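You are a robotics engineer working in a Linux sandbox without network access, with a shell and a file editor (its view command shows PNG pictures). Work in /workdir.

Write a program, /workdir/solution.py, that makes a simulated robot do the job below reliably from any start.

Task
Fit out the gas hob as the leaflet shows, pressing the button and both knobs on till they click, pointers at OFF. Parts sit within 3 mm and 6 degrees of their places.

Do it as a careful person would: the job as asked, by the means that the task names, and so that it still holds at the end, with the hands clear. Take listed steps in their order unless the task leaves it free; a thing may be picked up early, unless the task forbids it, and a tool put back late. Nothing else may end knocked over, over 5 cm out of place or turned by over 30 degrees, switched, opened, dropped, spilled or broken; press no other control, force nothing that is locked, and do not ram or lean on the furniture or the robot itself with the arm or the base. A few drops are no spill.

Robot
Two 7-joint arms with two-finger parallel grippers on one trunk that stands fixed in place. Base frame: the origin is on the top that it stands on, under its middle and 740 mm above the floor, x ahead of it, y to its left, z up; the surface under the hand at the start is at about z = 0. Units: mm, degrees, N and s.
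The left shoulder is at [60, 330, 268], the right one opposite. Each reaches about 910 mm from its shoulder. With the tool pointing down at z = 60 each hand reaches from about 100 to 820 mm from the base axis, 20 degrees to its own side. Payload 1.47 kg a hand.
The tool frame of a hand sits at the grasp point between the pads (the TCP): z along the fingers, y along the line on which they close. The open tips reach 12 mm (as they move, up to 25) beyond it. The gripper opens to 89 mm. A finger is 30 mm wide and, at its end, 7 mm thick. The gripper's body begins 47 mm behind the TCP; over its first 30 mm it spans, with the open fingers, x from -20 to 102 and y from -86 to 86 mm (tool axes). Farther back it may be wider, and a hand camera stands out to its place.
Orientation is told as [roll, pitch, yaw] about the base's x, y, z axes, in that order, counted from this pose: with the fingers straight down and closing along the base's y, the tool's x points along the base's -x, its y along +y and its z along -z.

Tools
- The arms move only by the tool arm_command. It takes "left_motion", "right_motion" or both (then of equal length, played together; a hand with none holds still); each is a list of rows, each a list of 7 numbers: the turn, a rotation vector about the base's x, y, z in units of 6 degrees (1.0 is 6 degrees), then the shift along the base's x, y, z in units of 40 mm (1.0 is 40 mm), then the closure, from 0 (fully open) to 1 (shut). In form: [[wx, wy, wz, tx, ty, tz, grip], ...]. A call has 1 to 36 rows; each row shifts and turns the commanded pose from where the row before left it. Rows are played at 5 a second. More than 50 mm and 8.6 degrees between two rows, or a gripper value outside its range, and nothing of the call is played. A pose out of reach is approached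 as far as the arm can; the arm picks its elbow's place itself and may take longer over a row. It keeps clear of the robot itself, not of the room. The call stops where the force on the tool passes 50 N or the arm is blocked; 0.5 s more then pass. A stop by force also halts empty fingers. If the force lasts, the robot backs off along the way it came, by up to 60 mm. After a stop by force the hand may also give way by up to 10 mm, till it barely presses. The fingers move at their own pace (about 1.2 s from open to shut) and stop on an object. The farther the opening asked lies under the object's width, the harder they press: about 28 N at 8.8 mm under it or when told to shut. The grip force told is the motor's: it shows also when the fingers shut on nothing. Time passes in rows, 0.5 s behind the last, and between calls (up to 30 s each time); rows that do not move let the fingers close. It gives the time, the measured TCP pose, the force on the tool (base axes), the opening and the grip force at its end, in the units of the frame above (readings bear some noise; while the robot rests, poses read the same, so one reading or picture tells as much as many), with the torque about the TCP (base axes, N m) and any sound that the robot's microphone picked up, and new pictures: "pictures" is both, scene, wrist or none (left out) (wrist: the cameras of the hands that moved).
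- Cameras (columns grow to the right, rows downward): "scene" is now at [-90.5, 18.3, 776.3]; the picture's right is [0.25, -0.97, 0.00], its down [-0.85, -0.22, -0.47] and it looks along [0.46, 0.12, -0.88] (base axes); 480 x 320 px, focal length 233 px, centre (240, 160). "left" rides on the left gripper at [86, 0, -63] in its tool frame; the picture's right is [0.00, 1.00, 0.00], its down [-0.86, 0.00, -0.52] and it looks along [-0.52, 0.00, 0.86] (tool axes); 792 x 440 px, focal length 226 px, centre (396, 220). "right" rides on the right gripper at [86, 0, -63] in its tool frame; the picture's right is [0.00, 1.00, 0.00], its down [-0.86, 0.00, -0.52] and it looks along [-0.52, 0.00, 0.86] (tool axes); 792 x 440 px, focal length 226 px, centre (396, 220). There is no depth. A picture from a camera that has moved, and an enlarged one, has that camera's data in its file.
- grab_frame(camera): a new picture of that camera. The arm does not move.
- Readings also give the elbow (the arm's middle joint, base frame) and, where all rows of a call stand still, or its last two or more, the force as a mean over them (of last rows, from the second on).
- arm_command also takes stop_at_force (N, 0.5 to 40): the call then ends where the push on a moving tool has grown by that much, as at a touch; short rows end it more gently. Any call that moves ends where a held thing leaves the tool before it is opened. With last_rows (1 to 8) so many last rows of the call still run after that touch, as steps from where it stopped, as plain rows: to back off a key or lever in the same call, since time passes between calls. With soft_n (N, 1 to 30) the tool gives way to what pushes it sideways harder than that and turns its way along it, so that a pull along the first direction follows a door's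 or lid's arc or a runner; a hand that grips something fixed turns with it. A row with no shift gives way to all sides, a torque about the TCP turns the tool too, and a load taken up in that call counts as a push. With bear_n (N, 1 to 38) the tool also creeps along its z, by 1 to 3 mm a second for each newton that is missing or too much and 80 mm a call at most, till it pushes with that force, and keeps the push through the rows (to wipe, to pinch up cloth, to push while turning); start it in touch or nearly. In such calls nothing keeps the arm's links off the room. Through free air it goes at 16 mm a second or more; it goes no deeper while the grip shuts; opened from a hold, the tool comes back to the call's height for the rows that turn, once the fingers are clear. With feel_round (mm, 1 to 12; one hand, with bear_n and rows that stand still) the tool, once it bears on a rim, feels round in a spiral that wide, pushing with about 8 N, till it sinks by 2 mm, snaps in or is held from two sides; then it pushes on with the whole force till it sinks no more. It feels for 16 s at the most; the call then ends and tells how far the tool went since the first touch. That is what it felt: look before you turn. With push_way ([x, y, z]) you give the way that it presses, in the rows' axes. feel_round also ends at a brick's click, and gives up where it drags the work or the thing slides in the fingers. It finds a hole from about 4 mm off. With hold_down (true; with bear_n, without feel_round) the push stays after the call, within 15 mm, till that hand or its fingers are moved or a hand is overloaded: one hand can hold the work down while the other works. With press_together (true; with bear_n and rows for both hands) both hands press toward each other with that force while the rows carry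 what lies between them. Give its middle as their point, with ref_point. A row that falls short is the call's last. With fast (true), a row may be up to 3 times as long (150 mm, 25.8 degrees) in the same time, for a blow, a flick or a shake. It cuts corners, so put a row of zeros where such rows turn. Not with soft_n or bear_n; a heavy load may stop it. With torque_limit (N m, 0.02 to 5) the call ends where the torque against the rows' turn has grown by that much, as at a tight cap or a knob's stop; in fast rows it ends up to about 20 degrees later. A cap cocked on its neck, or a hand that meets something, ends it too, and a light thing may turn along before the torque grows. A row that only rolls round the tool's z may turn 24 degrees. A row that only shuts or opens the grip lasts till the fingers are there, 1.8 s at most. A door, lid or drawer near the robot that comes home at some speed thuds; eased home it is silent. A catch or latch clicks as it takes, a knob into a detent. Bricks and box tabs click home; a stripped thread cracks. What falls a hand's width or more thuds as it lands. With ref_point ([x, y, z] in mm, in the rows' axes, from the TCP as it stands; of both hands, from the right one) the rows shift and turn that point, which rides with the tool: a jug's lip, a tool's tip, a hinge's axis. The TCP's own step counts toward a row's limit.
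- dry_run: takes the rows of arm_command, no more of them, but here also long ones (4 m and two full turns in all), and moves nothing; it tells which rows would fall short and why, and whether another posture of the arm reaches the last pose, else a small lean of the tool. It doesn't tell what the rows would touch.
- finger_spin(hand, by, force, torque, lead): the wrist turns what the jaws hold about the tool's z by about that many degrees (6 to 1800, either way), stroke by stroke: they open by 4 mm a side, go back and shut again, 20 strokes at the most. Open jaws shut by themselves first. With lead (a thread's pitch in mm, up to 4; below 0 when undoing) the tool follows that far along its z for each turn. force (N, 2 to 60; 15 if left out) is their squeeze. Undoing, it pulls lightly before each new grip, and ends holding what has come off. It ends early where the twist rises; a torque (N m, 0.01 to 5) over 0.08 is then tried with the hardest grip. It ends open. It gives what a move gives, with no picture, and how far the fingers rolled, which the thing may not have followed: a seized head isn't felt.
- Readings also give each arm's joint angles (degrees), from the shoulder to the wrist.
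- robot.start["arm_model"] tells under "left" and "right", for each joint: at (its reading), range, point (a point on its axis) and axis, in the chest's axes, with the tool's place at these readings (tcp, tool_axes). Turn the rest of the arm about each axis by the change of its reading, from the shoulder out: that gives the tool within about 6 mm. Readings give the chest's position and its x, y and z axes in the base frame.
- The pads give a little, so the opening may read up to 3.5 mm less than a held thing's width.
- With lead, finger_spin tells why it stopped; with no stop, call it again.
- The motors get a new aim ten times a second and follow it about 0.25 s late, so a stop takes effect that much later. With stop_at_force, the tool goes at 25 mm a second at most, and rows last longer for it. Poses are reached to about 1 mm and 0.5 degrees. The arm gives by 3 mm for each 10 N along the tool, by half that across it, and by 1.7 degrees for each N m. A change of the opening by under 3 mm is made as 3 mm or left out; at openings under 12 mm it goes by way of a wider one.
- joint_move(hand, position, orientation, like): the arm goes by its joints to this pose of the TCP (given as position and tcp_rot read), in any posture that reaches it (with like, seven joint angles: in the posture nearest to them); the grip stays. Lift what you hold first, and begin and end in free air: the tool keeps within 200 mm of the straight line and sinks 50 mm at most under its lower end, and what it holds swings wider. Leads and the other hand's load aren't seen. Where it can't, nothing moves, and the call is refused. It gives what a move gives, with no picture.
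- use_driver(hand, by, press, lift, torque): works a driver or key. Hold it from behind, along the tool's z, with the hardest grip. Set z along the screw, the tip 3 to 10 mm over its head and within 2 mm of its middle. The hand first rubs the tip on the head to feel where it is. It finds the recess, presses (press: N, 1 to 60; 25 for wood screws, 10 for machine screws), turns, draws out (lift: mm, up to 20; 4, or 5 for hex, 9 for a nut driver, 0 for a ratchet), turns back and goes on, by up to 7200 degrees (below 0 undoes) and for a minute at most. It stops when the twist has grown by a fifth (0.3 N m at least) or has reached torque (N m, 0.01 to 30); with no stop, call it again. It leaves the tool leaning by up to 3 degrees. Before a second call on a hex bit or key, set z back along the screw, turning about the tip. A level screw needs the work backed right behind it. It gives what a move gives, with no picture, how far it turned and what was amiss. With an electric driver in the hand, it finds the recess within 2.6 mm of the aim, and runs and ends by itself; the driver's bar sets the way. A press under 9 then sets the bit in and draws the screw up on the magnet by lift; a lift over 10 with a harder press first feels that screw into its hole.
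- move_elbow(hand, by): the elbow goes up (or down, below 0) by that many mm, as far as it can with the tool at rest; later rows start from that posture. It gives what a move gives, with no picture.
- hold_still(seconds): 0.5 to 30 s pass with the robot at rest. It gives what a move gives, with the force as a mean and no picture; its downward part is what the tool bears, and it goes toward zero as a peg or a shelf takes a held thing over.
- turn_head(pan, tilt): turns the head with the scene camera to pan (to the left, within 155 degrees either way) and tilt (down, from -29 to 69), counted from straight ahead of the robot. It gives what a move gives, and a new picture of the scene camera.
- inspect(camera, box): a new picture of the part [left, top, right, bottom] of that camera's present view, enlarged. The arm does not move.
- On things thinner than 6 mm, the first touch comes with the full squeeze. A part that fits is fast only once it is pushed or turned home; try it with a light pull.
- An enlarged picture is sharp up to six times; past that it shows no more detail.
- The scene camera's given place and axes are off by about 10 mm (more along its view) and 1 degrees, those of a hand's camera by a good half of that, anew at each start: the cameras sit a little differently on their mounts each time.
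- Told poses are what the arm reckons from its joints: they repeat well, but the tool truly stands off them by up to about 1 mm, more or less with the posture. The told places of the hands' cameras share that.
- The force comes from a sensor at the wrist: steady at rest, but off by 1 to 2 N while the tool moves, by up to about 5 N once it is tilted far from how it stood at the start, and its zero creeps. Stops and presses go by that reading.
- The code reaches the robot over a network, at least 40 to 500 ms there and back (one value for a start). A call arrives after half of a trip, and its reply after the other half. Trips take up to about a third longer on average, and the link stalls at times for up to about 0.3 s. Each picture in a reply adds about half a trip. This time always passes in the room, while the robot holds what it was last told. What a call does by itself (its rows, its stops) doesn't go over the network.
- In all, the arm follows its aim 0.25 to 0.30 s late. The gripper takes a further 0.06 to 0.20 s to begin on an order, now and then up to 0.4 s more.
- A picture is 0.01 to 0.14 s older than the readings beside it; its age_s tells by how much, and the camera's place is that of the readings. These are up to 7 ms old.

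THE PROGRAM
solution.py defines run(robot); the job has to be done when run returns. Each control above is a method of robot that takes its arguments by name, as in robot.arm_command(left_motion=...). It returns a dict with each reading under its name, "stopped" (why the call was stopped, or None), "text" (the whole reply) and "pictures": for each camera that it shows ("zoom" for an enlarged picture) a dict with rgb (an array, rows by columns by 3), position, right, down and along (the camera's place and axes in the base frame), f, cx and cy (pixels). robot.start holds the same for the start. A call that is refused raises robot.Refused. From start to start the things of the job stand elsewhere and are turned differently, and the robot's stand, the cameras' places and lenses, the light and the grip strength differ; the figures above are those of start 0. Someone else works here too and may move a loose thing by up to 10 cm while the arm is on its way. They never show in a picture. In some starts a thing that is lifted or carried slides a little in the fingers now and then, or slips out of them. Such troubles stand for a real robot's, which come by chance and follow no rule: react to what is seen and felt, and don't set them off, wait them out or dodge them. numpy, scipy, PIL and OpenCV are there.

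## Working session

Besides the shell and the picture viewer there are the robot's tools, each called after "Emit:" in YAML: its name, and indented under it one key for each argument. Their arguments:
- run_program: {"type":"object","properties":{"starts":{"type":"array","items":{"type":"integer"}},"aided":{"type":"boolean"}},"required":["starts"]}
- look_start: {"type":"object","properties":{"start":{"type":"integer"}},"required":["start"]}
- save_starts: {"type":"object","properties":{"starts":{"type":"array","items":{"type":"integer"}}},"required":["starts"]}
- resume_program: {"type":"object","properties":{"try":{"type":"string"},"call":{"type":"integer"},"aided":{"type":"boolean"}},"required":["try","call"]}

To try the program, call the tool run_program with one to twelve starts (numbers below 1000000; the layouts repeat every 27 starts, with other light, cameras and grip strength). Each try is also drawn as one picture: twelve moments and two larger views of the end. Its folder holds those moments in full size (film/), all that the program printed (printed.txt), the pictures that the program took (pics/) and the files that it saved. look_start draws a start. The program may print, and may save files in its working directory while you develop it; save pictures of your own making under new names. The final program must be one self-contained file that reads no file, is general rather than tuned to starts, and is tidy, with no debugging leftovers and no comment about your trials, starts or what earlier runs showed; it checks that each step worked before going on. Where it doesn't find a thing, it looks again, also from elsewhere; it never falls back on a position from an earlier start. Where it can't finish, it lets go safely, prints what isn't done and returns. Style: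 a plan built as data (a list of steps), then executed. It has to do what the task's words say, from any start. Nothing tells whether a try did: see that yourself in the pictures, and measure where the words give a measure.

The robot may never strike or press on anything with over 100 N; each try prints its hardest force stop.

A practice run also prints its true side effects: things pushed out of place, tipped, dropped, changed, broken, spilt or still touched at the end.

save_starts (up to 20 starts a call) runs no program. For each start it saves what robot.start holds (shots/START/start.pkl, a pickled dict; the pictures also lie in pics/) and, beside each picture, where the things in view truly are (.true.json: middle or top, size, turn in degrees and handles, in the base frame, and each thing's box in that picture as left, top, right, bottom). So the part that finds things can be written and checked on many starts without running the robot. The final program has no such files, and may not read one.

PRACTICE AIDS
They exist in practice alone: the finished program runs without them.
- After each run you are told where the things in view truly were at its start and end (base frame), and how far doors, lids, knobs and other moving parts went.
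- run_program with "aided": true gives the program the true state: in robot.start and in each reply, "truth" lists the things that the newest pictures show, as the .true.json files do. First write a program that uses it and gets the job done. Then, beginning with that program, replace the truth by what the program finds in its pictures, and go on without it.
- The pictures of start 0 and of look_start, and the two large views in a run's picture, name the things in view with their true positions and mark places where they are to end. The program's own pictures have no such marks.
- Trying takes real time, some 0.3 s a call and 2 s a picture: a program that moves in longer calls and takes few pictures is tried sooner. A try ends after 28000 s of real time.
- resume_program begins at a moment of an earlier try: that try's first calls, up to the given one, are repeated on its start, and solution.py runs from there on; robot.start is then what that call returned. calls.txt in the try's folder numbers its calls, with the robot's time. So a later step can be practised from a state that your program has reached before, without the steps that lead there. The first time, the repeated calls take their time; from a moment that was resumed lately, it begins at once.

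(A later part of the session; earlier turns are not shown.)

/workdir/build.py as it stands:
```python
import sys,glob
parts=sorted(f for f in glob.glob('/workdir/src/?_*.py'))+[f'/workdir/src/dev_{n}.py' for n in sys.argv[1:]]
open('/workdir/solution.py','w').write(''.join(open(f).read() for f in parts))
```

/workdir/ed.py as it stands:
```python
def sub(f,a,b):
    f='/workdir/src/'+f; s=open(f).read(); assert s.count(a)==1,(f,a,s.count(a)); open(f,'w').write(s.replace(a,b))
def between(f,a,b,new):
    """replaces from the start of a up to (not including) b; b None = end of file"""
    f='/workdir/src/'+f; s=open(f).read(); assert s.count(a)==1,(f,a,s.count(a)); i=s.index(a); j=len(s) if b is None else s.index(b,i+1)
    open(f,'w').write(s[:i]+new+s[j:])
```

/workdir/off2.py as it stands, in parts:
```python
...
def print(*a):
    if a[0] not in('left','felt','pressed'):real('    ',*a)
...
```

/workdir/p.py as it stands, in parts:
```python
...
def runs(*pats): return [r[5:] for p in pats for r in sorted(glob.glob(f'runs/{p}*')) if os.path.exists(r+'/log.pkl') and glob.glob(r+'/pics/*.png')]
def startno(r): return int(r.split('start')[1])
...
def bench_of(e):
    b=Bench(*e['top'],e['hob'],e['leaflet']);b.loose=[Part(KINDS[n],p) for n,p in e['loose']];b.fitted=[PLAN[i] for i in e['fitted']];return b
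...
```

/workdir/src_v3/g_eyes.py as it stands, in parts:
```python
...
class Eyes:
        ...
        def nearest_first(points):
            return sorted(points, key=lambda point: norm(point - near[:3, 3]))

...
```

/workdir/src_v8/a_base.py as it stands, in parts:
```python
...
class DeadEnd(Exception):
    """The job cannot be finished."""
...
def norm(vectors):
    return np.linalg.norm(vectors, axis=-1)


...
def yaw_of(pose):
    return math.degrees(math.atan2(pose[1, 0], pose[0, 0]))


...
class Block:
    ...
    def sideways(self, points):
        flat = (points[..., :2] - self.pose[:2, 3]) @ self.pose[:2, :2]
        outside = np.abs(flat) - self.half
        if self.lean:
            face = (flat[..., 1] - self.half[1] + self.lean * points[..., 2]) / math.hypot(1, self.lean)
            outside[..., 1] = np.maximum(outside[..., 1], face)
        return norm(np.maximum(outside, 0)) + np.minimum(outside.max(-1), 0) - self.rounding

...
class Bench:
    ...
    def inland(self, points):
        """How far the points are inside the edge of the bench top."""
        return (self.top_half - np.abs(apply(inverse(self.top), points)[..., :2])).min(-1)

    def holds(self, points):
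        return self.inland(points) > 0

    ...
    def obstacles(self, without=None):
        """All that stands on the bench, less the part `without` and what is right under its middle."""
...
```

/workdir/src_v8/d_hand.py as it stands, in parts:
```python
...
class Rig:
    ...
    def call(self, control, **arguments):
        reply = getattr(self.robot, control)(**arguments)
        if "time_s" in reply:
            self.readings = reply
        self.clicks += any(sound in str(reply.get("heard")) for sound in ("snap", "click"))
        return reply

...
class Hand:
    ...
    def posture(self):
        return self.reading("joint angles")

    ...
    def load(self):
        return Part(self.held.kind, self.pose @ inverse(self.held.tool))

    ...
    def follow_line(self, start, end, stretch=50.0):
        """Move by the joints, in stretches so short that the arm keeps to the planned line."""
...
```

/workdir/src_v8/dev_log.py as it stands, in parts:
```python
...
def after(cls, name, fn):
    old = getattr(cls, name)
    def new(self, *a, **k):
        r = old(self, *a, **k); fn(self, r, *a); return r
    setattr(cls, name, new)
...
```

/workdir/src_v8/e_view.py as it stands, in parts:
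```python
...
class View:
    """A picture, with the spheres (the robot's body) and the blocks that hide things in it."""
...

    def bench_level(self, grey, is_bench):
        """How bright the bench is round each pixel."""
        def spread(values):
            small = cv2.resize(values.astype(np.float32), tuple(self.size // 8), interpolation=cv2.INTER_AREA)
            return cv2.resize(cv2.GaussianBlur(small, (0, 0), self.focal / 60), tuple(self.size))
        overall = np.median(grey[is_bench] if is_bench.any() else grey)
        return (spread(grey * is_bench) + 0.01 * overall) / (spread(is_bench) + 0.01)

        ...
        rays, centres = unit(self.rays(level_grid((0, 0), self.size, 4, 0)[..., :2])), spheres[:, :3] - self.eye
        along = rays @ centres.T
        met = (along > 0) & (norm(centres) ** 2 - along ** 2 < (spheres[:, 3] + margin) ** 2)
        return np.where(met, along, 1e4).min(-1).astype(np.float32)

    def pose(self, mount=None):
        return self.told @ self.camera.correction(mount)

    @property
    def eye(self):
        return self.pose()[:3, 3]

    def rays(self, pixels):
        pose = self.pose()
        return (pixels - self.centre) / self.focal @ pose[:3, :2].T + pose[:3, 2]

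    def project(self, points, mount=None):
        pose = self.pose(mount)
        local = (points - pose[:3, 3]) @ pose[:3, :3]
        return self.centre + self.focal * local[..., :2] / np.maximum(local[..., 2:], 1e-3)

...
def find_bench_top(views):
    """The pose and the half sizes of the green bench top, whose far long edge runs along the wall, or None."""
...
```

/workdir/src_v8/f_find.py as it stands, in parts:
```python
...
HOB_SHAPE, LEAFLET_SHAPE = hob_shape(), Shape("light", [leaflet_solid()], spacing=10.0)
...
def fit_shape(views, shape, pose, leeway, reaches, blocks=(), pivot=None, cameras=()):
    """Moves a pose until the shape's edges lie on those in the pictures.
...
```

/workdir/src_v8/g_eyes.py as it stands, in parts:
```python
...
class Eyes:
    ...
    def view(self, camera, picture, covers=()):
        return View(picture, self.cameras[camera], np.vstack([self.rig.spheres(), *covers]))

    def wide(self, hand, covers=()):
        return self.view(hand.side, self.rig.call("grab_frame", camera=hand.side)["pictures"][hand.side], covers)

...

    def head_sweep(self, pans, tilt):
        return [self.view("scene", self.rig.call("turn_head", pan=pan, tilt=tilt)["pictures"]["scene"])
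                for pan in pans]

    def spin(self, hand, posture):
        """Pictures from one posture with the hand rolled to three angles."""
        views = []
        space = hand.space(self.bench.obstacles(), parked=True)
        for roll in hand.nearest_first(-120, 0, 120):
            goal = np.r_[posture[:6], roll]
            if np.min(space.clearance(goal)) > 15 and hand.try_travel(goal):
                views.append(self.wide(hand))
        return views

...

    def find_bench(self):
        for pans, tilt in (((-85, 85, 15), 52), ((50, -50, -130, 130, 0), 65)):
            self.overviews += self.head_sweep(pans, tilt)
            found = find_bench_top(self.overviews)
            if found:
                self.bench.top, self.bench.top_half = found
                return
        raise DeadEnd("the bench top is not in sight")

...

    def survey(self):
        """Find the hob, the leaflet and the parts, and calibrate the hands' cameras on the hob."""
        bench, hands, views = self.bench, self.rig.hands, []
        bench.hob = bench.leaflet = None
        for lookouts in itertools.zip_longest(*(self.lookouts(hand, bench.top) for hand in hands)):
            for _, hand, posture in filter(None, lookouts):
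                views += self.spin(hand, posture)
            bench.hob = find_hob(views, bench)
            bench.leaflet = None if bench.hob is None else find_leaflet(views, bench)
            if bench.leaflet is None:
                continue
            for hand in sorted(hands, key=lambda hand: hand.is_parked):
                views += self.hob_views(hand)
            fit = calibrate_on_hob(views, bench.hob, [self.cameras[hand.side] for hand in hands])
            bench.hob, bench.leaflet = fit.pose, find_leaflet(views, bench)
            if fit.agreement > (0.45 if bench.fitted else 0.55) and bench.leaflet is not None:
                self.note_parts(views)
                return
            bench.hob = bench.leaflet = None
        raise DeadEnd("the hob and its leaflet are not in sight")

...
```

View /tmp/m1.png

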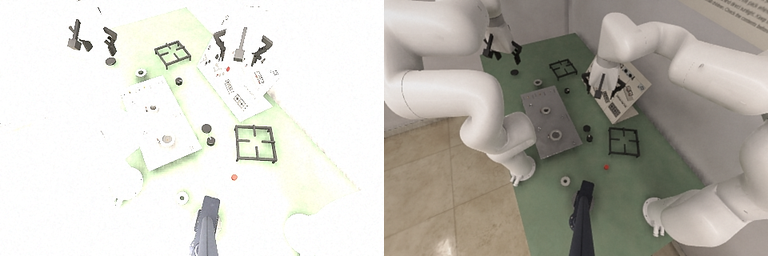

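```bash
cd /workdir && python3 - <<'EOF'
from ed import *
sub('e_view.py', '''    def bench_level(self''', '''    @property
    def is_washed_out(self):
        return np.median(self.colours) > 240

    def bench_level(self''')
between('g_eyes.py', '    def head_sweep(', '    def spin(', '''    def surroundings(self):
        """Ever more pictures all round: from the head, then from the hands as they roll where they are."""
        for pans, tilt in (((-85, 85, 15), 52), ((50, -50, -130, 130, 0), 65)):
            yield [self.view("scene", self.rig.call("turn_head", pan=pan, tilt=tilt)["pictures"]["scene"])
                   for pan in pans]
        yield [self.wide(hand) for hand in self.rig.hands for roll in hand.nearest_first(-135, -45, 45, 135)
               if hand.follow_line(hand.posture, np.r_[hand.posture[:6], roll])]

''')
between('g_eyes.py', '    def find_bench(', '    def survey(', '''    def outline_bench(self):
        """Note the bench top that the overviews show, if the robot stands on it. Tells whether it does."""
        found = find_bench_top(self.overviews)
        if not found or not Bench(*found).holds(np.pad(self.rig.feet, ((0, 0), (0, 1)))).all():
            return False
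        self.bench.top, self.bench.top_half = found
        return True

    def find_bench(self):
        for views in self.surroundings():
            self.overviews += [view for view in views if not view.is_washed_out]
            if self.outline_bench():
                return
        raise DeadEnd("the bench top is not in sight")

    def refine_bench(self):
        """Measure the bench top again, with the cameras calibrated on the hob."""
        fit = fit_shape(self.overviews, HOB_SHAPE, self.bench.hob, np.zeros(6), (30, 16, 10, 6, 4),
                        cameras=[self.cameras["scene"]])
        if fit.agreement > 0.7:
            self.outline_bench()

''')
EOF
cat > src/dev_blind.py <<'EOF'


# ======== harness: the head's camera is washed out; stop after the survey
View.is_washed_out = property(lambda s: s.size[0] < 600)
def outlined(s, r):
    print('OUTLINE', r, r and (s.bench.top_half.round(), round(yaw_of(s.bench.top)), s.bench.inland(np.array([[0, 0, 0], [60, 330, 0], [60, -330, 0.]])).round()), len(s.overviews))
after(Eyes, 'outline_bench', outlined)
def stop(s, r): raise DeadEnd('HARNESS STOP')
after(Eyes, 'refine_bench', stop)
EOF
grep -n "head_sweep" src/*.py; python3 build.py log blind; python3 - <<'EOF'
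from p import *
R={startno(r)%27:r for r in runs('021','022','027','033','035','036','051')}
for k in sorted(R):
    b=bench_of(pickle.load(open(f'runs/{R[k]}/log.pkl','rb'))[-1]); s=pickle.load(open(f'shots/{k}/start.pkl','rb'))
    P=np.array([s['left_position'],s['right_position']]); print(k,min(w.sideways(P).min() for w in b.obstacles()[:3]).round(),P[:,2].min().round(),norm(P[0]-P[1]).round(),end=' | ')
EOF
```

```text
0 385.0 327.0 357.0 | 1 395.0 284.0 324.0 | 2 292.0 263.0 400.0 | 3 325.0 260.0 320.0 | 4 278.0 276.0 437.0 | 5 297.0 284.0 753.0 | 6 316.0 277.0 467.0 | 7 355.0 234.0 447.0 | 8 304.0 338.0 789.0 | 9 324.0 273.0 443.0 | 10 391.0 301.0 730.0 | 11 231.0 340.0 516.0 | 12 277.0 266.0 807.0 | 13 317.0 344.0 317.0 | 14 288.0 280.0 817.0 | 15 320.0 279.0 377.0 | 16 370.0 329.0 447.0 | 17 325.0 289.0 496.0 | 18 326.0 333.0 748.0 | 19 357.0 334.0 460.0 | 20 271.0 266.0 405.0 | 21 336.0 289.0 434.0 | 22 325.0 261.0 536.0 | 23 317.0 316.0 509.0 | 24 360.0 294.0 373.0 | 25 282.0 296.0 527.0 | 26 253.0 257.0 538.0 | 
```

Emit:
run_program:
  starts: [0,7,19]
  aided: true

```text
start 0: the program ran to its end; ended at 141 s after 74 calls; force stops 0; side effects: none; picture: runs/058_start0/film.png
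truly, at the start (base frame, mm): gas hob middle [306.0, 206.0, 33.0], turned -89.0 degrees; large burner crown middle [173.0, 491.0, 10.0], turned -77.0 degrees; large burner cap middle [315.0, 646.0, 8.0], turned 74.0 degrees; pan support middle [492.0, 572.0, 24.0], turned 42.0 degrees; small burner crown middle [127.0, -104.0, 10.0], turned 141.0 degrees; small burner cap middle [113.0, -200.0, 8.0], turned -56.0 degrees; pan support middle [399.0, -222.0, 24.0], turned 4.0 degrees; hob knob middle [393.0, -72.0, 12.0], turned 6.0 degrees; spark button middle [234.0, -216.0, 9.0], turned 167.0 degrees; gas hob leaflet middle [661.0, 216.0, 133.0], turned -90.0 degrees
truly, at the end (base frame, mm): gas hob middle [306.0, 206.0, 33.0], turned -89.0 degrees; large burner cap middle [315.0, 646.0, 8.0], turned 74.0 degrees; pan support middle [492.0, 572.0, 24.0], turned 42.0 degrees; small burner crown middle [127.0, -104.0, 10.0], turned 141.0 degrees; small burner cap middle [113.0, -200.0, 8.0], turned -56.0 degrees; pan support middle [399.0, -222.0, 24.0], turned 4.0 degrees; hob knob middle [393.0, -72.0, 12.0], turned 6.0 degrees; spark button middle [234.0, -216.0, 9.0], turned 167.0 degrees; gas hob leaflet middle [661.0, 216.0, 133.0], turned -90.0 degrees

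start 7: the program ran to its end; ended at 120 s after 69 calls; force stops 0; side effects: none; picture: runs/058_start7/film.png
truly, at the start (base frame, mm): gas hob middle [469.0, -329.0, 33.0], turned 53.0 degrees; large burner crown middle [304.0, -223.0, 10.0], turned -137.0 degrees; large burner cap middle [121.0, -51.0, 8.0], turned 107.0 degrees; pan support middle [343.0, 177.0, 24.0], turned 164.0 degrees; small burner crown middle [655.0, -658.0, 10.0], turned 2.0 degrees; small burner cap middle [725.0, -501.0, 8.0], turned -78.0 degrees; pan support middle [832.0, -328.0, 24.0], turned -31.0 degrees; hob knob middle [236.0, -80.0, 12.0], turned 66.0 degrees; hob knob middle [594.0, -476.0, 12.0], turned -122.0 degrees; spark button middle [635.0, -439.0, 9.0], turned -13.0 degrees; gas hob leaflet middle [676.0, -2.0, 133.0], turned -40.0 degrees
truly, at the end (base frame, mm): gas hob middle [469.0, -329.0, 33.0], turned 53.0 degrees; large burner crown middle [304.0, -223.0, 10.0], turned -137.0 degrees; large burner cap middle [121.0, -51.0, 8.0], turned 107.0 degrees; pan support middle [343.0, 177.0, 24.0], turned 164.0 degrees; small burner crown middle [655.0, -658.0, 10.0], turned 2.0 degrees; small burner cap middle [725.0, -501.0, 8.0], turned -78.0 degrees; pan support middle [832.0, -328.0, 24.0], turned -31.0 degrees; hob knob middle [236.0, -80.0, 12.0], turned 66.0 degrees; hob knob middle [594.0, -476.0, 12.0], turned -122.0 degrees; gas hob leaflet middle [676.0, -2.0, 133.0], turned -40.0 degrees

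start 19: the program ran to its end; ended at 127 s after 72 calls; force stops 0; side effects: none; picture: runs/058_start19/film.png
truly, at the start (base frame, mm): gas hob middle [379.0, 338.0, 33.0], turned 132.0 degrees; large burner crown middle [537.0, 701.0, 10.0], turned -102.0 degrees; large burner cap middle [640.0, 449.0, 8.0], turned 126.0 degrees; pan support middle [835.0, 439.0, 24.0], turned -134.0 degrees; small burner crown middle [167.0, 53.0, 10.0], turned 23.0 degrees; small burner cap middle [134.0, 240.0, 8.0], turned 59.0 degrees; pan support middle [289.0, -74.0, 24.0], turned 93.0 degrees; hob knob middle [526.0, 483.0, 12.0], turned 72.0 degrees; hob knob middle [176.0, 170.0, 12.0], turned 14.0 degrees; gas hob leaflet middle [678.0, 103.0, 133.0], turned -146.0 degrees
truly, at the end (base frame, mm): gas hob middle [379.0, 338.0, 33.0], turned 132.0 degrees; large burner crown middle [537.0, 701.0, 10.0], turned -102.0 degrees; large burner cap middle [640.0, 449.0, 8.0], turned 126.0 degrees; pan support middle [835.0, 439.0, 24.0], turned -134.0 degrees; small burner crown middle [167.0, 53.0, 10.0], turned 23.0 degrees; small burner cap middle [134.0, 240.0, 8.0], turned 59.0 degrees; pan support middle [289.0, -74.0, 24.0], turned 93.0 degrees; hob knob middle [526.0, 483.0, 12.0], turned 72.0 degrees; hob knob middle [176.0, 170.0, 12.0], turned 14.0 degrees; spark button middle [35.0, 175.0, 9.0], turned 140.0 degrees; gas hob leaflet middle [678.0, 103.0, 133.0], turned -146.0 degrees
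```

```bash
cd /workdir && grep -h "OUTLINE True\|^hob\|REFUSED\|Traceback\|Error" runs/058_*/out.txt | cut -c1-130; python3 build.py && python3 lint.py | head -2 && cp solution.py final_v9.py && rm -rf src_v9 && cp -r src src_v9
```

```text
OUTLINE True (array([809., 436.]), 92, array([ 68., 138., 117.])) 8
hob [305.9 206.4] -89.2 leaflet [662.9 216.3] parts 9 [-1.7 -0.8  1.5 -0.2  0.4  0.6] [-0.7  1.3  6.9  0.   0.5  0.3]
OUTLINE True (array([798., 424.]), 92, array([ 55., 125., 104.])) 8
OUTLINE True (array([808., 430.]), 39, array([241.,  86.,  81.])) 8
hob [380.  338.6] 132.3 leaflet [678.5 102. ] parts 9 [-6.6  0.9 -4.3  0.1 -0.4  0.3] [-5.9 -2.7  1.5 -0.3  0.  -0.1]
OUTLINE True (array([779., 427.]), 138, array([262.,  98.,  57.])) 8
hob [ 469.2 -328.8] 52.5 leaflet [676.6   0.1] parts 9 [  5.2   4.9 -10.5  -0.1  -0.2  -0.4] [-3.3  2.2  3.9 -0.5 -0.3 -0.3]
OUTLINE True (array([791., 424.]), 139, array([261., 131.,  51.])) 8
never loaded: ['_', '__init__', '__post_init__']
2318 lines; longest 120
```

Emit:
run_program:
  starts: [106]

```text
start 106: the program ran to its end; ended at 568 s after 386 calls; force stops 0; side effects: none; picture: runs/059_start106/film.png
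truly, at the start (base frame, mm): gas hob middle [366.0, 315.0, 33.0], turned 40.0 degrees; large burner crown middle [625.0, 508.0, 10.0], turned -1.0 degrees; large burner cap middle [672.0, 715.0, 8.0], turned 128.0 degrees; pan support middle [808.0, 388.0, 24.0], turned -135.0 degrees; small burner crown middle [61.0, 104.0, 10.0], turned -152.0 degrees; small burner cap middle [380.0, 86.0, 8.0], turned -125.0 degrees; pan support middle [354.0, -127.0, 24.0], turned 12.0 degrees; hob knob middle [623.0, 292.0, 12.0], turned 167.0 degrees; hob knob middle [321.0, 53.0, 12.0], turned -56.0 degrees; spark button middle [191.0, -70.0, 9.0], turned -39.0 degrees; gas hob leaflet middle [680.0, 19.0, 133.0], turned -137.0 degrees
truly, at the end (base frame, mm): gas hob middle [366.0, 315.0, 33.0], turned 40.0 degrees; large burner crown middle [264.0, 228.0, 57.0], turned -50.0 degrees; large burner cap middle [264.0, 228.0, 68.0], turned 65.0 degrees; pan support middle [264.0, 228.0, 66.0], turned -50.0 degrees; small burner crown middle [399.0, 343.0, 57.0], turned 56.0 degrees; small burner cap middle [399.0, 344.0, 68.0], turned -139.0 degrees; pan support middle [399.0, 343.0, 66.0], turned 130.0 degrees; hob knob middle [507.0, 432.0, 56.0], turned 40.0 degrees; hob knob middle [459.0, 488.0, 56.0], turned 39.0 degrees; spark button middle [554.0, 377.0, 53.0], turned 47.0 degrees; gas hob leaflet middle [680.0, 19.0, 133.0], turned -137.0 degrees
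pan support over the large burner: the pan support slipped out of the fingers
The hob is fitted out.
```

Emit:
run_program:
  starts: [110,111,112,113,114,115,116,117,118,119,120,121]

```text
start 110: the program ran to its end; ended at 519 s after 356 calls; force stops 0; side effects: none; picture: runs/060_start110/film.png
truly, at the start (base frame, mm): gas hob middle [304.0, 141.0, 33.0], turned -83.0 degrees; large burner crown middle [202.0, 571.0, 10.0], turned -91.0 degrees; large burner cap middle [247.0, 434.0, 8.0], turned 63.0 degrees; pan support middle [439.0, 532.0, 24.0], turned -51.0 degrees; small burner crown middle [98.0, 111.0, 10.0], turned 38.0 degrees; small burner cap middle [92.0, -172.0, 8.0], turned 50.0 degrees; pan support middle [592.0, -166.0, 24.0], turned 102.0 degrees; hob knob middle [123.0, 232.0, 12.0], turned 135.0 degrees; hob knob middle [284.0, -175.0, 12.0], turned 105.0 degrees; spark button middle [436.0, -180.0, 9.0], turned 111.0 degrees; gas hob leaflet middle [614.0, 209.0, 133.0], turned -84.0 degrees
truly, at the end (base frame, mm): gas hob middle [304.0, 141.0, 33.0], turned -83.0 degrees; large burner crown middle [287.0, 275.0, 57.0], turned -158.0 degrees; large burner cap middle [287.0, 274.0, 68.0], turned 71.0 degrees; pan support middle [310.0, 99.0, 66.0], turned -173.0 degrees; small burner crown middle [309.0, 99.0, 57.0], turned -8.0 degrees; small burner cap middle [310.0, 99.0, 68.0], turned 73.0 degrees; pan support middle [288.0, 275.0, 66.0], turned -173.0 degrees; hob knob middle [325.0, -41.0, 56.0], turned -83.0 degrees; hob knob middle [398.0, -31.0, 56.0], turned -82.0 degrees; spark button middle [253.0, -50.0, 53.0], turned 157.0 degrees; gas hob leaflet middle [614.0, 209.0, 133.0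], turned -84.0 degrees
The hob is fitted out.

start 111: the program ran to its end; ended at 886 s after 483 calls; force stops 0; side effects: none; picture: runs/060_start111/film.png
truly, at the start (base frame, mm): gas hob middle [324.0, 105.0, 33.0], turned -86.0 degrees; large burner cap middle [56.0, 133.0, 8.0], turned 143.0 degrees; pan support middle [487.0, 480.0, 24.0], turned -148.0 degrees; small burner crown middle [93.0, -127.0, 10.0], turned -85.0 degrees; small burner cap middle [218.0, -255.0, 8.0], turned -90.0 degrees; pan support middle [482.0, -246.0, 24.0], turned 110.0 degrees; hob knob middle [156.0, 258.0, 12.0], turned -71.0 degrees; hob knob middle [332.0, -268.0, 12.0], turned -31.0 degrees; gas hob leaflet middle [659.0, 106.0, 133.0], turned -91.0 degrees
truly, at the end (base frame, mm): gas hob middle [324.0, 105.0, 33.0], turned -86.0 degrees; large burner cap middle [315.0, 239.0, 68.0], turned 103.0 degrees; pan support middle [315.0, 239.0, 66.0], turned -86.0 degrees; small burner cap middle [328.0, 63.0, 68.0], turned -68.0 degrees; pan support middle [327.0, 63.0, 66.0], turned -176.0 degrees; hob knob middle [336.0, -78.0, 56.0], turned -86.0 degrees; hob knob middle [410.0, -73.0, 56.0], turned -86.0 degrees; spark button middle [264.0, -83.0, 53.0], turned -18.0 degrees; gas hob leaflet middle [659.0, 106.0, 133.0], turned -91.0 degrees
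small cap on its crown: the small burner cap slipped out of the fingers
The hob is fitted out.

start 112: the program ran to its end; ended at 575 s after 338 calls; force stops 0; side effects: none; picture: runs/060_start112/film.png
truly, at the start (base frame, mm): gas hob middle [385.0, 406.0, 33.0], turned -129.0 degrees; large burner crown middle [430.0, 737.0, 10.0], turned 108.0 degrees; large burner cap middle [548.0, 644.0, 8.0], turned 140.0 degrees; pan support middle [825.0, 486.0, 24.0], turned -115.0 degrees; small burner crown middle [105.0, 203.0, 10.0], turned 154.0 degrees; small burner cap middle [356.0, 70.0, 8.0], turned -89.0 degrees; pan support middle [290.0, -97.0, 24.0], turned 106.0 degrees; hob knob middle [326.0, 625.0, 12.0], turned -37.0 degrees; hob knob middle [167.0, 81.0, 12.0], turned 154.0 degrees; spark button middle [49.0, 94.0, 9.0], turned 2.0 degrees; gas hob leaflet middle [662.0, 196.0, 133.0], turned -130.0 degrees
truly, at the end (base frame, mm): gas hob middle [385.0, 406.0, 33.0], turned -129.0 degrees; large burner crown middle [470.0, 511.0, 57.0], turned 55.0 degrees; large burner cap middle [470.0, 511.0, 68.0], turned 100.0 degrees; pan support middle [470.0, 511.0, 66.0], turned 142.0 degrees; small burner cap middle [359.0, 373.0, 68.0], turned -68.0 degrees; pan support middle [359.0, 374.0, 66.0], turned -129.0 degrees; hob knob middle [269.0, 264.0, 56.0], turned -128.0 degrees; hob knob middle [327.0, 218.0, 56.0], turned -128.0 degrees; spark button middle [213.0, 309.0, 53.0], turned -168.0 degrees; gas hob leaflet middle [662.0, 196.0, 133.0], turned -130.0 degrees
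The hob is fitted out.

start 113: the program ran to its end; ended at 511 s after 364 calls; force stops 0; side effects: none; picture: runs/060_start113/film.png
truly, at the start (base frame, mm): gas hob middle [284.0, 265.0, 33.0], turned -92.0 degrees; large burner crown middle [216.0, 675.0, 10.0], turned -28.0 degrees; large burner cap middle [33.0, 571.0, 8.0], turned 158.0 degrees; pan support middle [405.0, 615.0, 24.0], turned -115.0 degrees; small burner crown middle [67.0, 183.0, 10.0], turned -56.0 degrees; small burner cap middle [172.0, -5.0, 8.0], turned -88.0 degrees; pan support middle [411.0, -121.0, 24.0], turned -113.0 degrees; hob knob middle [91.0, 459.0, 12.0], turned 168.0 degrees; hob knob middle [66.0, 93.0, 12.0], turned -108.0 degrees; spark button middle [230.0, -111.0, 9.0], turned -31.0 degrees; gas hob leaflet middle [563.0, 224.0, 133.0], turned -79.0 degrees
truly, at the end (base frame, mm): gas hob middle [284.0, 265.0, 33.0], turned -92.0 degrees; large burner cap middle [291.0, 401.0, 68.0], turned 81.0 degrees; pan support middle [290.0, 401.0, 66.0], turned -93.0 degrees; small burner cap middle [282.0, 223.0, 68.0], turned -45.0 degrees; pan support middle [281.0, 223.0, 66.0], turned -3.0 degrees; hob knob middle [274.0, 83.0, 56.0], turned -92.0 degrees; hob knob middle [348.0, 79.0, 56.0], turned -93.0 degrees; spark button middle [202.0, 86.0, 53.0], turned -19.0 degrees; gas hob leaflet middle [563.0, 224.0, 133.0], turned -79.0 degrees
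pan support over the small burner: the pan support is no longer where it was
pan support over the large burner: the pan support is no longer where it was
rear knob, pointer at OFF: the knob needs another grip
The hob is fitted out.

start 114: the program ran to its end; ended at 549 s after 363 calls; force stops 0; side effects: none; picture: runs/060_start114/film.png
truly, at the start (base frame, mm): gas hob middle [523.0, 310.0, 33.0], turned -141.0 degrees; large burner crown middle [335.0, 415.0, 10.0], turned -88.0 degrees; large burner cap middle [722.0, 611.0, 8.0], turned 86.0 degrees; pan support middle [934.0, 402.0, 24.0], turned 137.0 degrees; small burner crown middle [124.0, 127.0, 10.0], turned 108.0 degrees; small burner cap middle [249.0, 324.0, 8.0], turned -118.0 degrees; pan support middle [250.0, -69.0, 24.0], turned -60.0 degrees; hob knob middle [733.0, 274.0, 12.0], turned 137.0 degrees; hob knob middle [266.0, 191.0, 12.0], turned 77.0 degrees; gas hob leaflet middle [747.0, 76.0, 133.0], turned -139.0 degrees
truly, at the end (base frame, mm): gas hob middle [523.0, 310.0, 33.0], turned -141.0 degrees; large burner crown middle [628.0, 395.0, 57.0], turned -141.0 degrees; large burner cap middle [628.0, 395.0, 68.0], turned 171.0 degrees; pan support middle [628.0, 396.0, 66.0], turned 40.0 degrees; small burner cap middle [492.0, 283.0, 68.0], turned 86.0 degrees; pan support middle [491.0, 283.0, 66.0], turned 40.0 degrees; hob knob middle [427.0, 138.0, 56.0], turned -140.0 degrees; hob knob middle [380.0, 195.0, 56.0], turned -142.0 degrees; spark button middle [335.0, 251.0, 53.0], turned -97.0 degrees; gas hob leaflet middle [747.0, 76.0, 133.0], turned -139.0 degrees
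The hob is fitted out.

start 115: the program ran to its end; ended at 685 s after 379 calls; force stops 0; side effects: none; picture: runs/060_start115/film.png
truly, at the start (base frame, mm): gas hob middle [469.0, -329.0, 33.0], turned 53.0 degrees; large burner crown middle [304.0, -223.0, 10.0], turned -137.0 degrees; large burner cap middle [121.0, -51.0, 8.0], turned 107.0 degrees; pan support middle [343.0, 177.0, 24.0], turned 164.0 degrees; small burner crown middle [655.0, -658.0, 10.0], turned 2.0 degrees; small burner cap middle [725.0, -501.0, 8.0], turned -78.0 degrees; pan support middle [832.0, -328.0, 24.0], turned -31.0 degrees; hob knob middle [236.0, -80.0, 12.0], turned 66.0 degrees; hob knob middle [594.0, -476.0, 12.0], turned -122.0 degrees; spark button middle [635.0, -439.0, 9.0], turned -13.0 degrees; gas hob leaflet middle [676.0, -2.0, 133.0], turned -40.0 degrees
truly, at the end (base frame, mm): gas hob middle [469.0, -329.0, 33.0], turned 53.0 degrees; large burner crown middle [387.0, -436.0, 57.0], turned 173.0 degrees; large burner cap middle [388.0, -436.0, 68.0], turned 78.0 degrees; pan support middle [495.0, -295.0, 66.0], turned -127.0 degrees; small burner crown middle [496.0, -295.0, 57.0], turned 8.0 degrees; small burner cap middle [495.0, -295.0, 68.0], turned -86.0 degrees; pan support middle [388.0, -436.0, 66.0], turned -128.0 degrees; hob knob middle [524.0, -140.0, 56.0], turned 52.0 degrees; hob knob middle [582.0, -185.0, 56.0], turned 53.0 degrees; spark button middle [639.0, -229.0, 53.0], turned 2.0 degrees; gas hob leaflet middle [676.0, -2.0, 133.0], turned -40.0 degrees
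large cap on its crown: the large burner cap slipped out of the fingers
pan support over the large burner: the pan support slipped out of the fingers
spark button: the spark button is no longer where it was
The hob is fitted out.

start 116: the program ran to its end; ended at 663 s after 415 calls; force stops 0; side effects: none; picture: runs/060_start116/film.png
truly, at the start (base frame, mm): gas hob middle [305.0, 317.0, 33.0], turned -90.0 degrees; large burner crown middle [266.0, 650.0, 10.0], turned -176.0 degrees; large burner cap middle [90.0, 689.0, 8.0], turned -90.0 degrees; pan support middle [439.0, 676.0, 24.0], turned -107.0 degrees; small burner crown middle [37.0, 101.0, 10.0], turned -34.0 degrees; small burner cap middle [266.0, -40.0, 8.0], turned -20.0 degrees; pan support middle [476.0, -52.0, 24.0], turned 89.0 degrees; hob knob middle [272.0, 719.0, 12.0], turned 3.0 degrees; hob knob middle [134.0, 116.0, 12.0], turned 142.0 degrees; gas hob leaflet middle [576.0, 321.0, 133.0], turned -93.0 degrees
truly, at the end (base frame, mm): gas hob middle [305.0, 317.0, 33.0], turned -90.0 degrees; large burner crown middle [305.0, 452.0, 57.0], turned 136.0 degrees; large burner cap middle [305.0, 452.0, 68.0], turned -145.0 degrees; pan support middle [306.0, 274.0, 66.0], turned -89.0 degrees; small burner crown middle [307.0, 274.0, 57.0], turned -74.0 degrees; small burner cap middle [307.0, 275.0, 68.0], turned 25.0 degrees; pan support middle [304.0, 452.0, 66.0], turned 90.0 degrees; hob knob middle [379.0, 134.0, 56.0], turned -90.0 degrees; hob knob middle [305.0, 134.0, 56.0], turned -90.0 degrees; spark button middle [233.0, 133.0, 53.0], turned -84.0 degrees; gas hob leaflet middle [576.0, 321.0, 133.0], turned -93.0 degrees
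small crown on its cup: the small burner crown is no longer where it was
small crown on its cup: the small burner crown is no longer where it was
small crown on its cup: the small burner crown slipped out of the fingers
The hob is fitted out.

start 117: the program ran to its end; ended at 443 s after 328 calls; force stops 0; side effects: none; picture: runs/060_start117/film.png
truly, at the start (base frame, mm): gas hob middle [473.0, 312.0, 33.0], turned -134.0 degrees; large burner crown middle [312.0, 446.0, 10.0], turned 131.0 degrees; large burner cap middle [619.0, 647.0, 8.0], turned -36.0 degrees; pan support middle [789.0, 540.0, 24.0], turned 59.0 degrees; small burner crown middle [185.0, 306.0, 10.0], turned 62.0 degrees; small burner cap middle [95.0, 61.0, 8.0], turned -146.0 degrees; pan support middle [374.0, -90.0, 24.0], turned -168.0 degrees; hob knob middle [712.0, 332.0, 12.0], turned -3.0 degrees; hob knob middle [229.0, 90.0, 12.0], turned -180.0 degrees; spark button middle [312.0, 94.0, 9.0], turned 165.0 degrees; gas hob leaflet middle [728.0, 122.0, 133.0], turned -133.0 degrees
truly, at the end (base frame, mm): gas hob middle [473.0, 312.0, 33.0], turned -134.0 degrees; large burner crown middle [567.0, 410.0, 57.0], turned 91.0 degrees; large burner cap middle [567.0, 409.0, 68.0], turned -94.0 degrees; pan support middle [566.0, 409.0, 66.0], turned 136.0 degrees; small burner crown middle [443.0, 282.0, 57.0], turned -179.0 degrees; small burner cap middle [444.0, 283.0, 68.0], turned -53.0 degrees; pan support middle [444.0, 281.0, 66.0], turned -44.0 degrees; hob knob middle [344.0, 181.0, 56.0], turned -134.0 degrees; hob knob middle [398.0, 130.0, 56.0], turned -134.0 degrees; spark button middle [293.0, 231.0, 53.0], turned -134.0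 degrees; gas hob leaflet middle [728.0, 122.0, 133.0], turned -133.0 degrees
pan support over the large burner: the pan support is no longer where it was
The hob is fitted out.

start 118: the program ran to its end; ended at 495 s after 359 calls; force stops 0; side effects: none; picture: runs/060_start118/film.png
truly, at the start (base frame, mm): gas hob middle [269.0, 395.0, 33.0], turned -84.0 degrees; large burner crown middle [257.0, 719.0, 10.0], turned -65.0 degrees; large burner cap middle [38.0, 673.0, 8.0], turned -171.0 degrees; pan support middle [427.0, 750.0, 24.0], turned 178.0 degrees; small burner crown middle [114.0, 168.0, 10.0], turned 166.0 degrees; small burner cap middle [201.0, 63.0, 8.0], turned 61.0 degrees; pan support middle [595.0, 79.0, 24.0], turned 55.0 degrees; hob knob middle [97.0, 819.0, 12.0], turned 6.0 degrees; hob knob middle [324.0, 73.0, 12.0], turned -141.0 degrees; spark button middle [394.0, 133.0, 9.0], turned -127.0 degrees
truly, at the end (base frame, mm): gas hob middle [269.0, 395.0, 33.0], turned -84.0 degrees; large burner crown middle [255.0, 530.0, 57.0], turned -99.0 degrees; large burner cap middle [255.0, 530.0, 68.0], turned 121.0 degrees; pan support middle [254.0, 529.0, 66.0], turned 96.0 degrees; small burner crown middle [274.0, 353.0, 57.0], turned 111.0 degrees; small burner cap middle [274.0, 353.0, 68.0], turned 126.0 degrees; pan support middle [274.0, 353.0, 66.0], turned 96.0 degrees; hob knob middle [287.0, 213.0, 56.0], turned -84.0 degrees; hob knob middle [361.0, 221.0, 56.0], turned -83.0 degrees; spark button middle [215.0, 205.0, 53.0], turned -121.0 degrees; gas hob leaflet middle [531.0, 428.0, 133.0], turned -94.0 degrees
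The hob is fitted out.

start 119: the program ran to its end; ended at 728 s after 371 calls; force stops 0; side effects: none; picture: runs/060_start119/film.png
truly, at the start (base frame, mm): gas hob middle [377.0, 312.0, 33.0], turned -47.0 degrees; large burner crown middle [458.0, 503.0, 10.0], turned -51.0 degrees; large burner cap middle [792.0, 646.0, 8.0], turned -130.0 degrees; pan support middle [886.0, 430.0, 24.0], turned -31.0 degrees; small burner crown middle [44.0, 162.0, 10.0], turned 135.0 degrees; small burner cap middle [152.0, 246.0, 8.0], turned 163.0 degrees; pan support middle [315.0, -1.0, 24.0], turned -132.0 degrees; hob knob middle [540.0, 609.0, 12.0], turned -66.0 degrees; hob knob middle [239.0, 212.0, 12.0], turned -79.0 degrees; spark button middle [135.0, 116.0, 9.0], turned -50.0 degrees; gas hob leaflet middle [694.0, 112.0, 133.0], turned -137.0 degrees
truly, at the end (base frame, mm): gas hob middle [377.0, 312.0, 33.0], turned -47.0 degrees; large burner crown middle [285.0, 411.0, 57.0], turned -62.0 degrees; large burner cap middle [286.0, 411.0, 68.0], turned -148.0 degrees; pan support middle [285.0, 410.0, 66.0], turned -137.0 degrees; small burner crown middle [406.0, 282.0, 57.0], turned 133.0 degrees; small burner cap middle [406.0, 281.0, 68.0], turned 55.0 degrees; pan support middle [406.0, 280.0, 66.0], turned -137.0 degrees; hob knob middle [554.0, 226.0, 56.0], turned -47.0 degrees; hob knob middle [500.0, 176.0, 56.0], turned -48.0 degrees; spark button middle [447.0, 127.0, 53.0], turned -84.0 degrees; gas hob leaflet middle [694.0, 112.0, 133.0], turned -137.0 degrees
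The hob is fitted out.

start 120: the program ran to its end; ended at 488 s after 345 calls; force stops 0; side effects: none; picture: runs/060_start120/film.png
truly, at the start (base frame, mm): gas hob middle [327.0, 301.0, 33.0], turned -98.0 degrees; large burner crown middle [147.0, 589.0, 10.0], turned -84.0 degrees; large burner cap middle [177.0, 715.0, 8.0], turned 173.0 degrees; pan support middle [427.0, 672.0, 24.0], turned 25.0 degrees; small burner crown middle [118.0, -133.0, 10.0], turned 148.0 degrees; small burner cap middle [106.0, 121.0, 8.0], turned -43.0 degrees; pan support middle [545.0, -81.0, 24.0], turned 60.0 degrees; hob knob middle [126.0, 463.0, 12.0], turned -157.0 degrees; hob knob middle [96.0, -53.0, 12.0], turned 27.0 degrees; spark button middle [292.0, -13.0, 9.0], turned -144.0 degrees; gas hob leaflet middle [604.0, 321.0, 133.0], turned -95.0 degrees
truly, at the end (base frame, mm): gas hob middle [327.0, 301.0, 33.0], turned -98.0 degrees; large burner crown middle [346.0, 435.0, 57.0], turned -158.0 degrees; large burner cap middle [346.0, 434.0, 68.0], turned 118.0 degrees; pan support middle [347.0, 435.0, 66.0], turned -8.0 degrees; small burner crown middle [321.0, 260.0, 57.0], turned -143.0 degrees; small burner cap middle [321.0, 261.0, 68.0], turned -111.0 degrees; pan support middle [321.0, 259.0, 66.0], turned 171.0 degrees; hob knob middle [298.0, 120.0, 56.0], turned -99.0 degrees; hob knob middle [371.0, 110.0, 56.0], turned -100.0 degrees; spark button middle [227.0, 131.0, 53.0], turned -135.0 degrees; gas hob leaflet middle [604.0, 321.0, 133.0], turned -95.0 degrees
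large crown on its cup: the large burner crown is no longer where it was
large crown on its cup: the large burner crown is no longer where it was
The hob is fitted out.

start 121: the program ran to its end; ended at 902 s after 513 calls; force stops 0; side effects: none; picture: runs/060_start121/film.png
truly, at the start (base frame, mm): gas hob middle [339.0, 176.0, 33.0], turned -98.0 degrees; large burner crown middle [319.0, 636.0, 10.0], turned -35.0 degrees; large burner cap middle [214.0, 491.0, 8.0], turned 142.0 degrees; pan support middle [499.0, 616.0, 24.0], turned 38.0 degrees; small burner crown middle [52.0, -95.0, 10.0], turned -17.0 degrees; small burner cap middle [156.0, -286.0, 8.0], turned 154.0 degrees; pan support middle [530.0, -173.0, 24.0], turned 85.0 degrees; hob knob middle [147.0, 401.0, 12.0], turned 22.0 degrees; hob knob middle [145.0, -27.0, 12.0], turned 38.0 degrees; spark button middle [376.0, -141.0, 9.0], turned 18.0 degrees; gas hob leaflet middle [633.0, 175.0, 133.0], turned -89.0 degrees
truly, at the end (base frame, mm): gas hob middle [339.0, 176.0, 33.0], turned -98.0 degrees; large burner cap middle [357.0, 309.0, 68.0], turned 101.0 degrees; pan support middle [333.0, 134.0, 66.0], turned -98.0 degrees; small burner crown middle [333.0, 135.0, 57.0], turned -5.0 degrees; small burner cap middle [333.0, 135.0, 68.0], turned -5.0 degrees; pan support middle [358.0, 309.0, 66.0], turned 172.0 degrees; hob knob middle [312.0, -5.0, 56.0], turned -98.0 degrees; hob knob middle [385.0, -15.0, 56.0], turned -97.0 degrees; spark button middle [240.0, 5.0, 53.0], turned 10.0 degrees; gas hob leaflet middle [633.0, 175.0, 133.0], turned -89.0 degrees
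small cap on its crown: the small burner cap slipped out of the fingers
small cap on its crown: the small burner cap slipped out of the fingers
small cap on its crown: the small burner cap slipped out of the fingers
The hob is fitted out.
```

```bash
cd /workdir && cmp solution.py final_v9.py && echo same && wc -l solution.py && ls | head -100 && cat chk.py
```

```text
same
2318 solution.py
anom.sh
base.py
body.py
build.py
chk.py
data.py
dry2.py
dryan.py
ed.py
ev1.py
ev2.py
ev3.py
ev4.py
ev5.py
ev6.py
ev7.py
ev8.py
ev9.py
exp.py
expo.py
final_v5.py
final_v6.py
final_v7.py
final_v8.py
final_v9.py
head.py
hl.sh
k1.py
kin.py
lay.py
lint.py
mont.py
off1.py
off2.py
off2d.py
ok.py
p.py
pics
probe.py
runs
shots
solution.py
src
src_v1
src_v2
src_v3
src_v4
src_v5
src_v6
src_v7
src_v8
src_v9
start0
t.py
t2.py
t3.py
top.py
v
vis.py
x.py
import sys,re,math
SEATS={'large burner crown':[(-135,0,57)],'small burner crown':[(42,0,57)],'large burner cap':[(-135,0,68)],'small burner cap':[(42,0,68)],
'pan support':[(-135,0,66),(42,0,66)],'hob knob':[(183,72,56),(183,-2,56)],'spark button':[(183,-74,53)]}
for line in sys.stdin:
    if not line.strip(): continue
    name,rest=line.split('|')
    th=[(m[0].strip(),[float(v) for v in m[1].split(',')],float(m[2])) for m in re.findall(r'([a-z ]+) middle \[([^\]]*)\], turned ([-0-9.]+)',rest)]
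    hob=[t for t in th if t[0]=='gas hob'][0]; a=math.radians(hob[2])
    worst=0;wz=0;wa=0;n=0
    for k,p,yaw in th:
        if k not in SEATS: continue
        n+=1
        dx,dy=p[0]-hob[1][0],p[1]-hob[1][1]
        x,y=dx*math.cos(a)+dy*math.sin(a),-dx*math.sin(a)+dy*math.cos(a)
        s=min(SEATS[k],key=lambda s:math.hypot(x-s[0],y-s[1]))
        worst=max(worst,math.hypot(x-s[0],y-s[1])); wz=max(wz,abs(p[2]-s[2]))
        per={'pan support':90,'hob knob':360}.get(k)
        if per: wa=max(wa,abs((yaw-hob[2]+per/2)%per-per/2))
    print(name,n,'parts listed; worst xy %.1f z %.1f turn %.1f'%(worst,wz,wa))
```

```bash
cd /workdir && ls -d */ | head -50; ls -d */060* 2>/dev/null | head -20; find . -maxdepth 3 -name '060*' | head -20
```

```text
pics/
runs/
shots/
src/
src_v1/
src_v2/
src_v3/
src_v4/
src_v5/
src_v6/
src_v7/
src_v8/
src_v9/
start0/
v/
runs/060_start110
runs/060_start111
runs/060_start112
runs/060_start113
runs/060_start114
runs/060_start115
runs/060_start116
runs/060_start117
runs/060_start118
runs/060_start119
runs/060_start120
runs/060_start121
./runs/060_start111
./runs/060_start119
./runs/060_start112
./runs/060_start115
./runs/060_start118
./runs/060_start114
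./runs/060_start113
./runs/060_start121
./runs/060_start117
./runs/060_start120
./runs/060_start110
./runs/060_start116
```

```bash
cd /workdir && ls runs/060_start114 runs/060_start114/film; cat runs/060_start114/printed.txt; for d in runs/060_*; do echo $d; cat $d/printed.txt | tail -8; done
```

```text
runs/060_start114:
calls.txt
film
film.png
pics
printed.txt
solution.py

runs/060_start114/film:
00_0s.png
01_13s.png
02_38s.png
03_77s.png
04_106s.png
05_132s.png
06_167s.png
07_209s.png
08_258s.png
09_356s.png
10_460s.png
11_549s.png
The hob is fitted out.
runs/060_start110
The hob is fitted out.
runs/060_start111
small cap on its crown: the small burner cap slipped out of the fingers
The hob is fitted out.
runs/060_start112
The hob is fitted out.
runs/060_start113
pan support over the small burner: the pan support is no longer where it was
pan support over the large burner: the pan support is no longer where it was
rear knob, pointer at OFF: the knob needs another grip
The hob is fitted out.
runs/060_start114
The hob is fitted out.
runs/060_start115
large cap on its crown: the large burner cap slipped out of the fingers
pan support over the large burner: the pan support slipped out of the fingers
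spark button: the spark button is no longer where it was
The hob is fitted out.
runs/060_start116
small crown on its cup: the small burner crown is no longer where it was
small crown on its cup: the small burner crown is no longer where it was
small crown on its cup: the small burner crown slipped out of the fingers
The hob is fitted out.
runs/060_start117
pan support over the large burner: the pan support is no longer where it was
The hob is fitted out.
runs/060_start118
The hob is fitted out.
runs/060_start119
The hob is fitted out.
runs/060_start120
large crown on its cup: the large burner crown is no longer where it was
large crown on its cup: the large burner crown is no longer where it was
The hob is fitted out.
runs/060_start121
small cap on its crown: the small burner cap slipped out of the fingers
small cap on its crown: the small burner cap slipped out of the fingers
small cap on its crown: the small burner cap slipped out of the fingers
The hob is fitted out.
```

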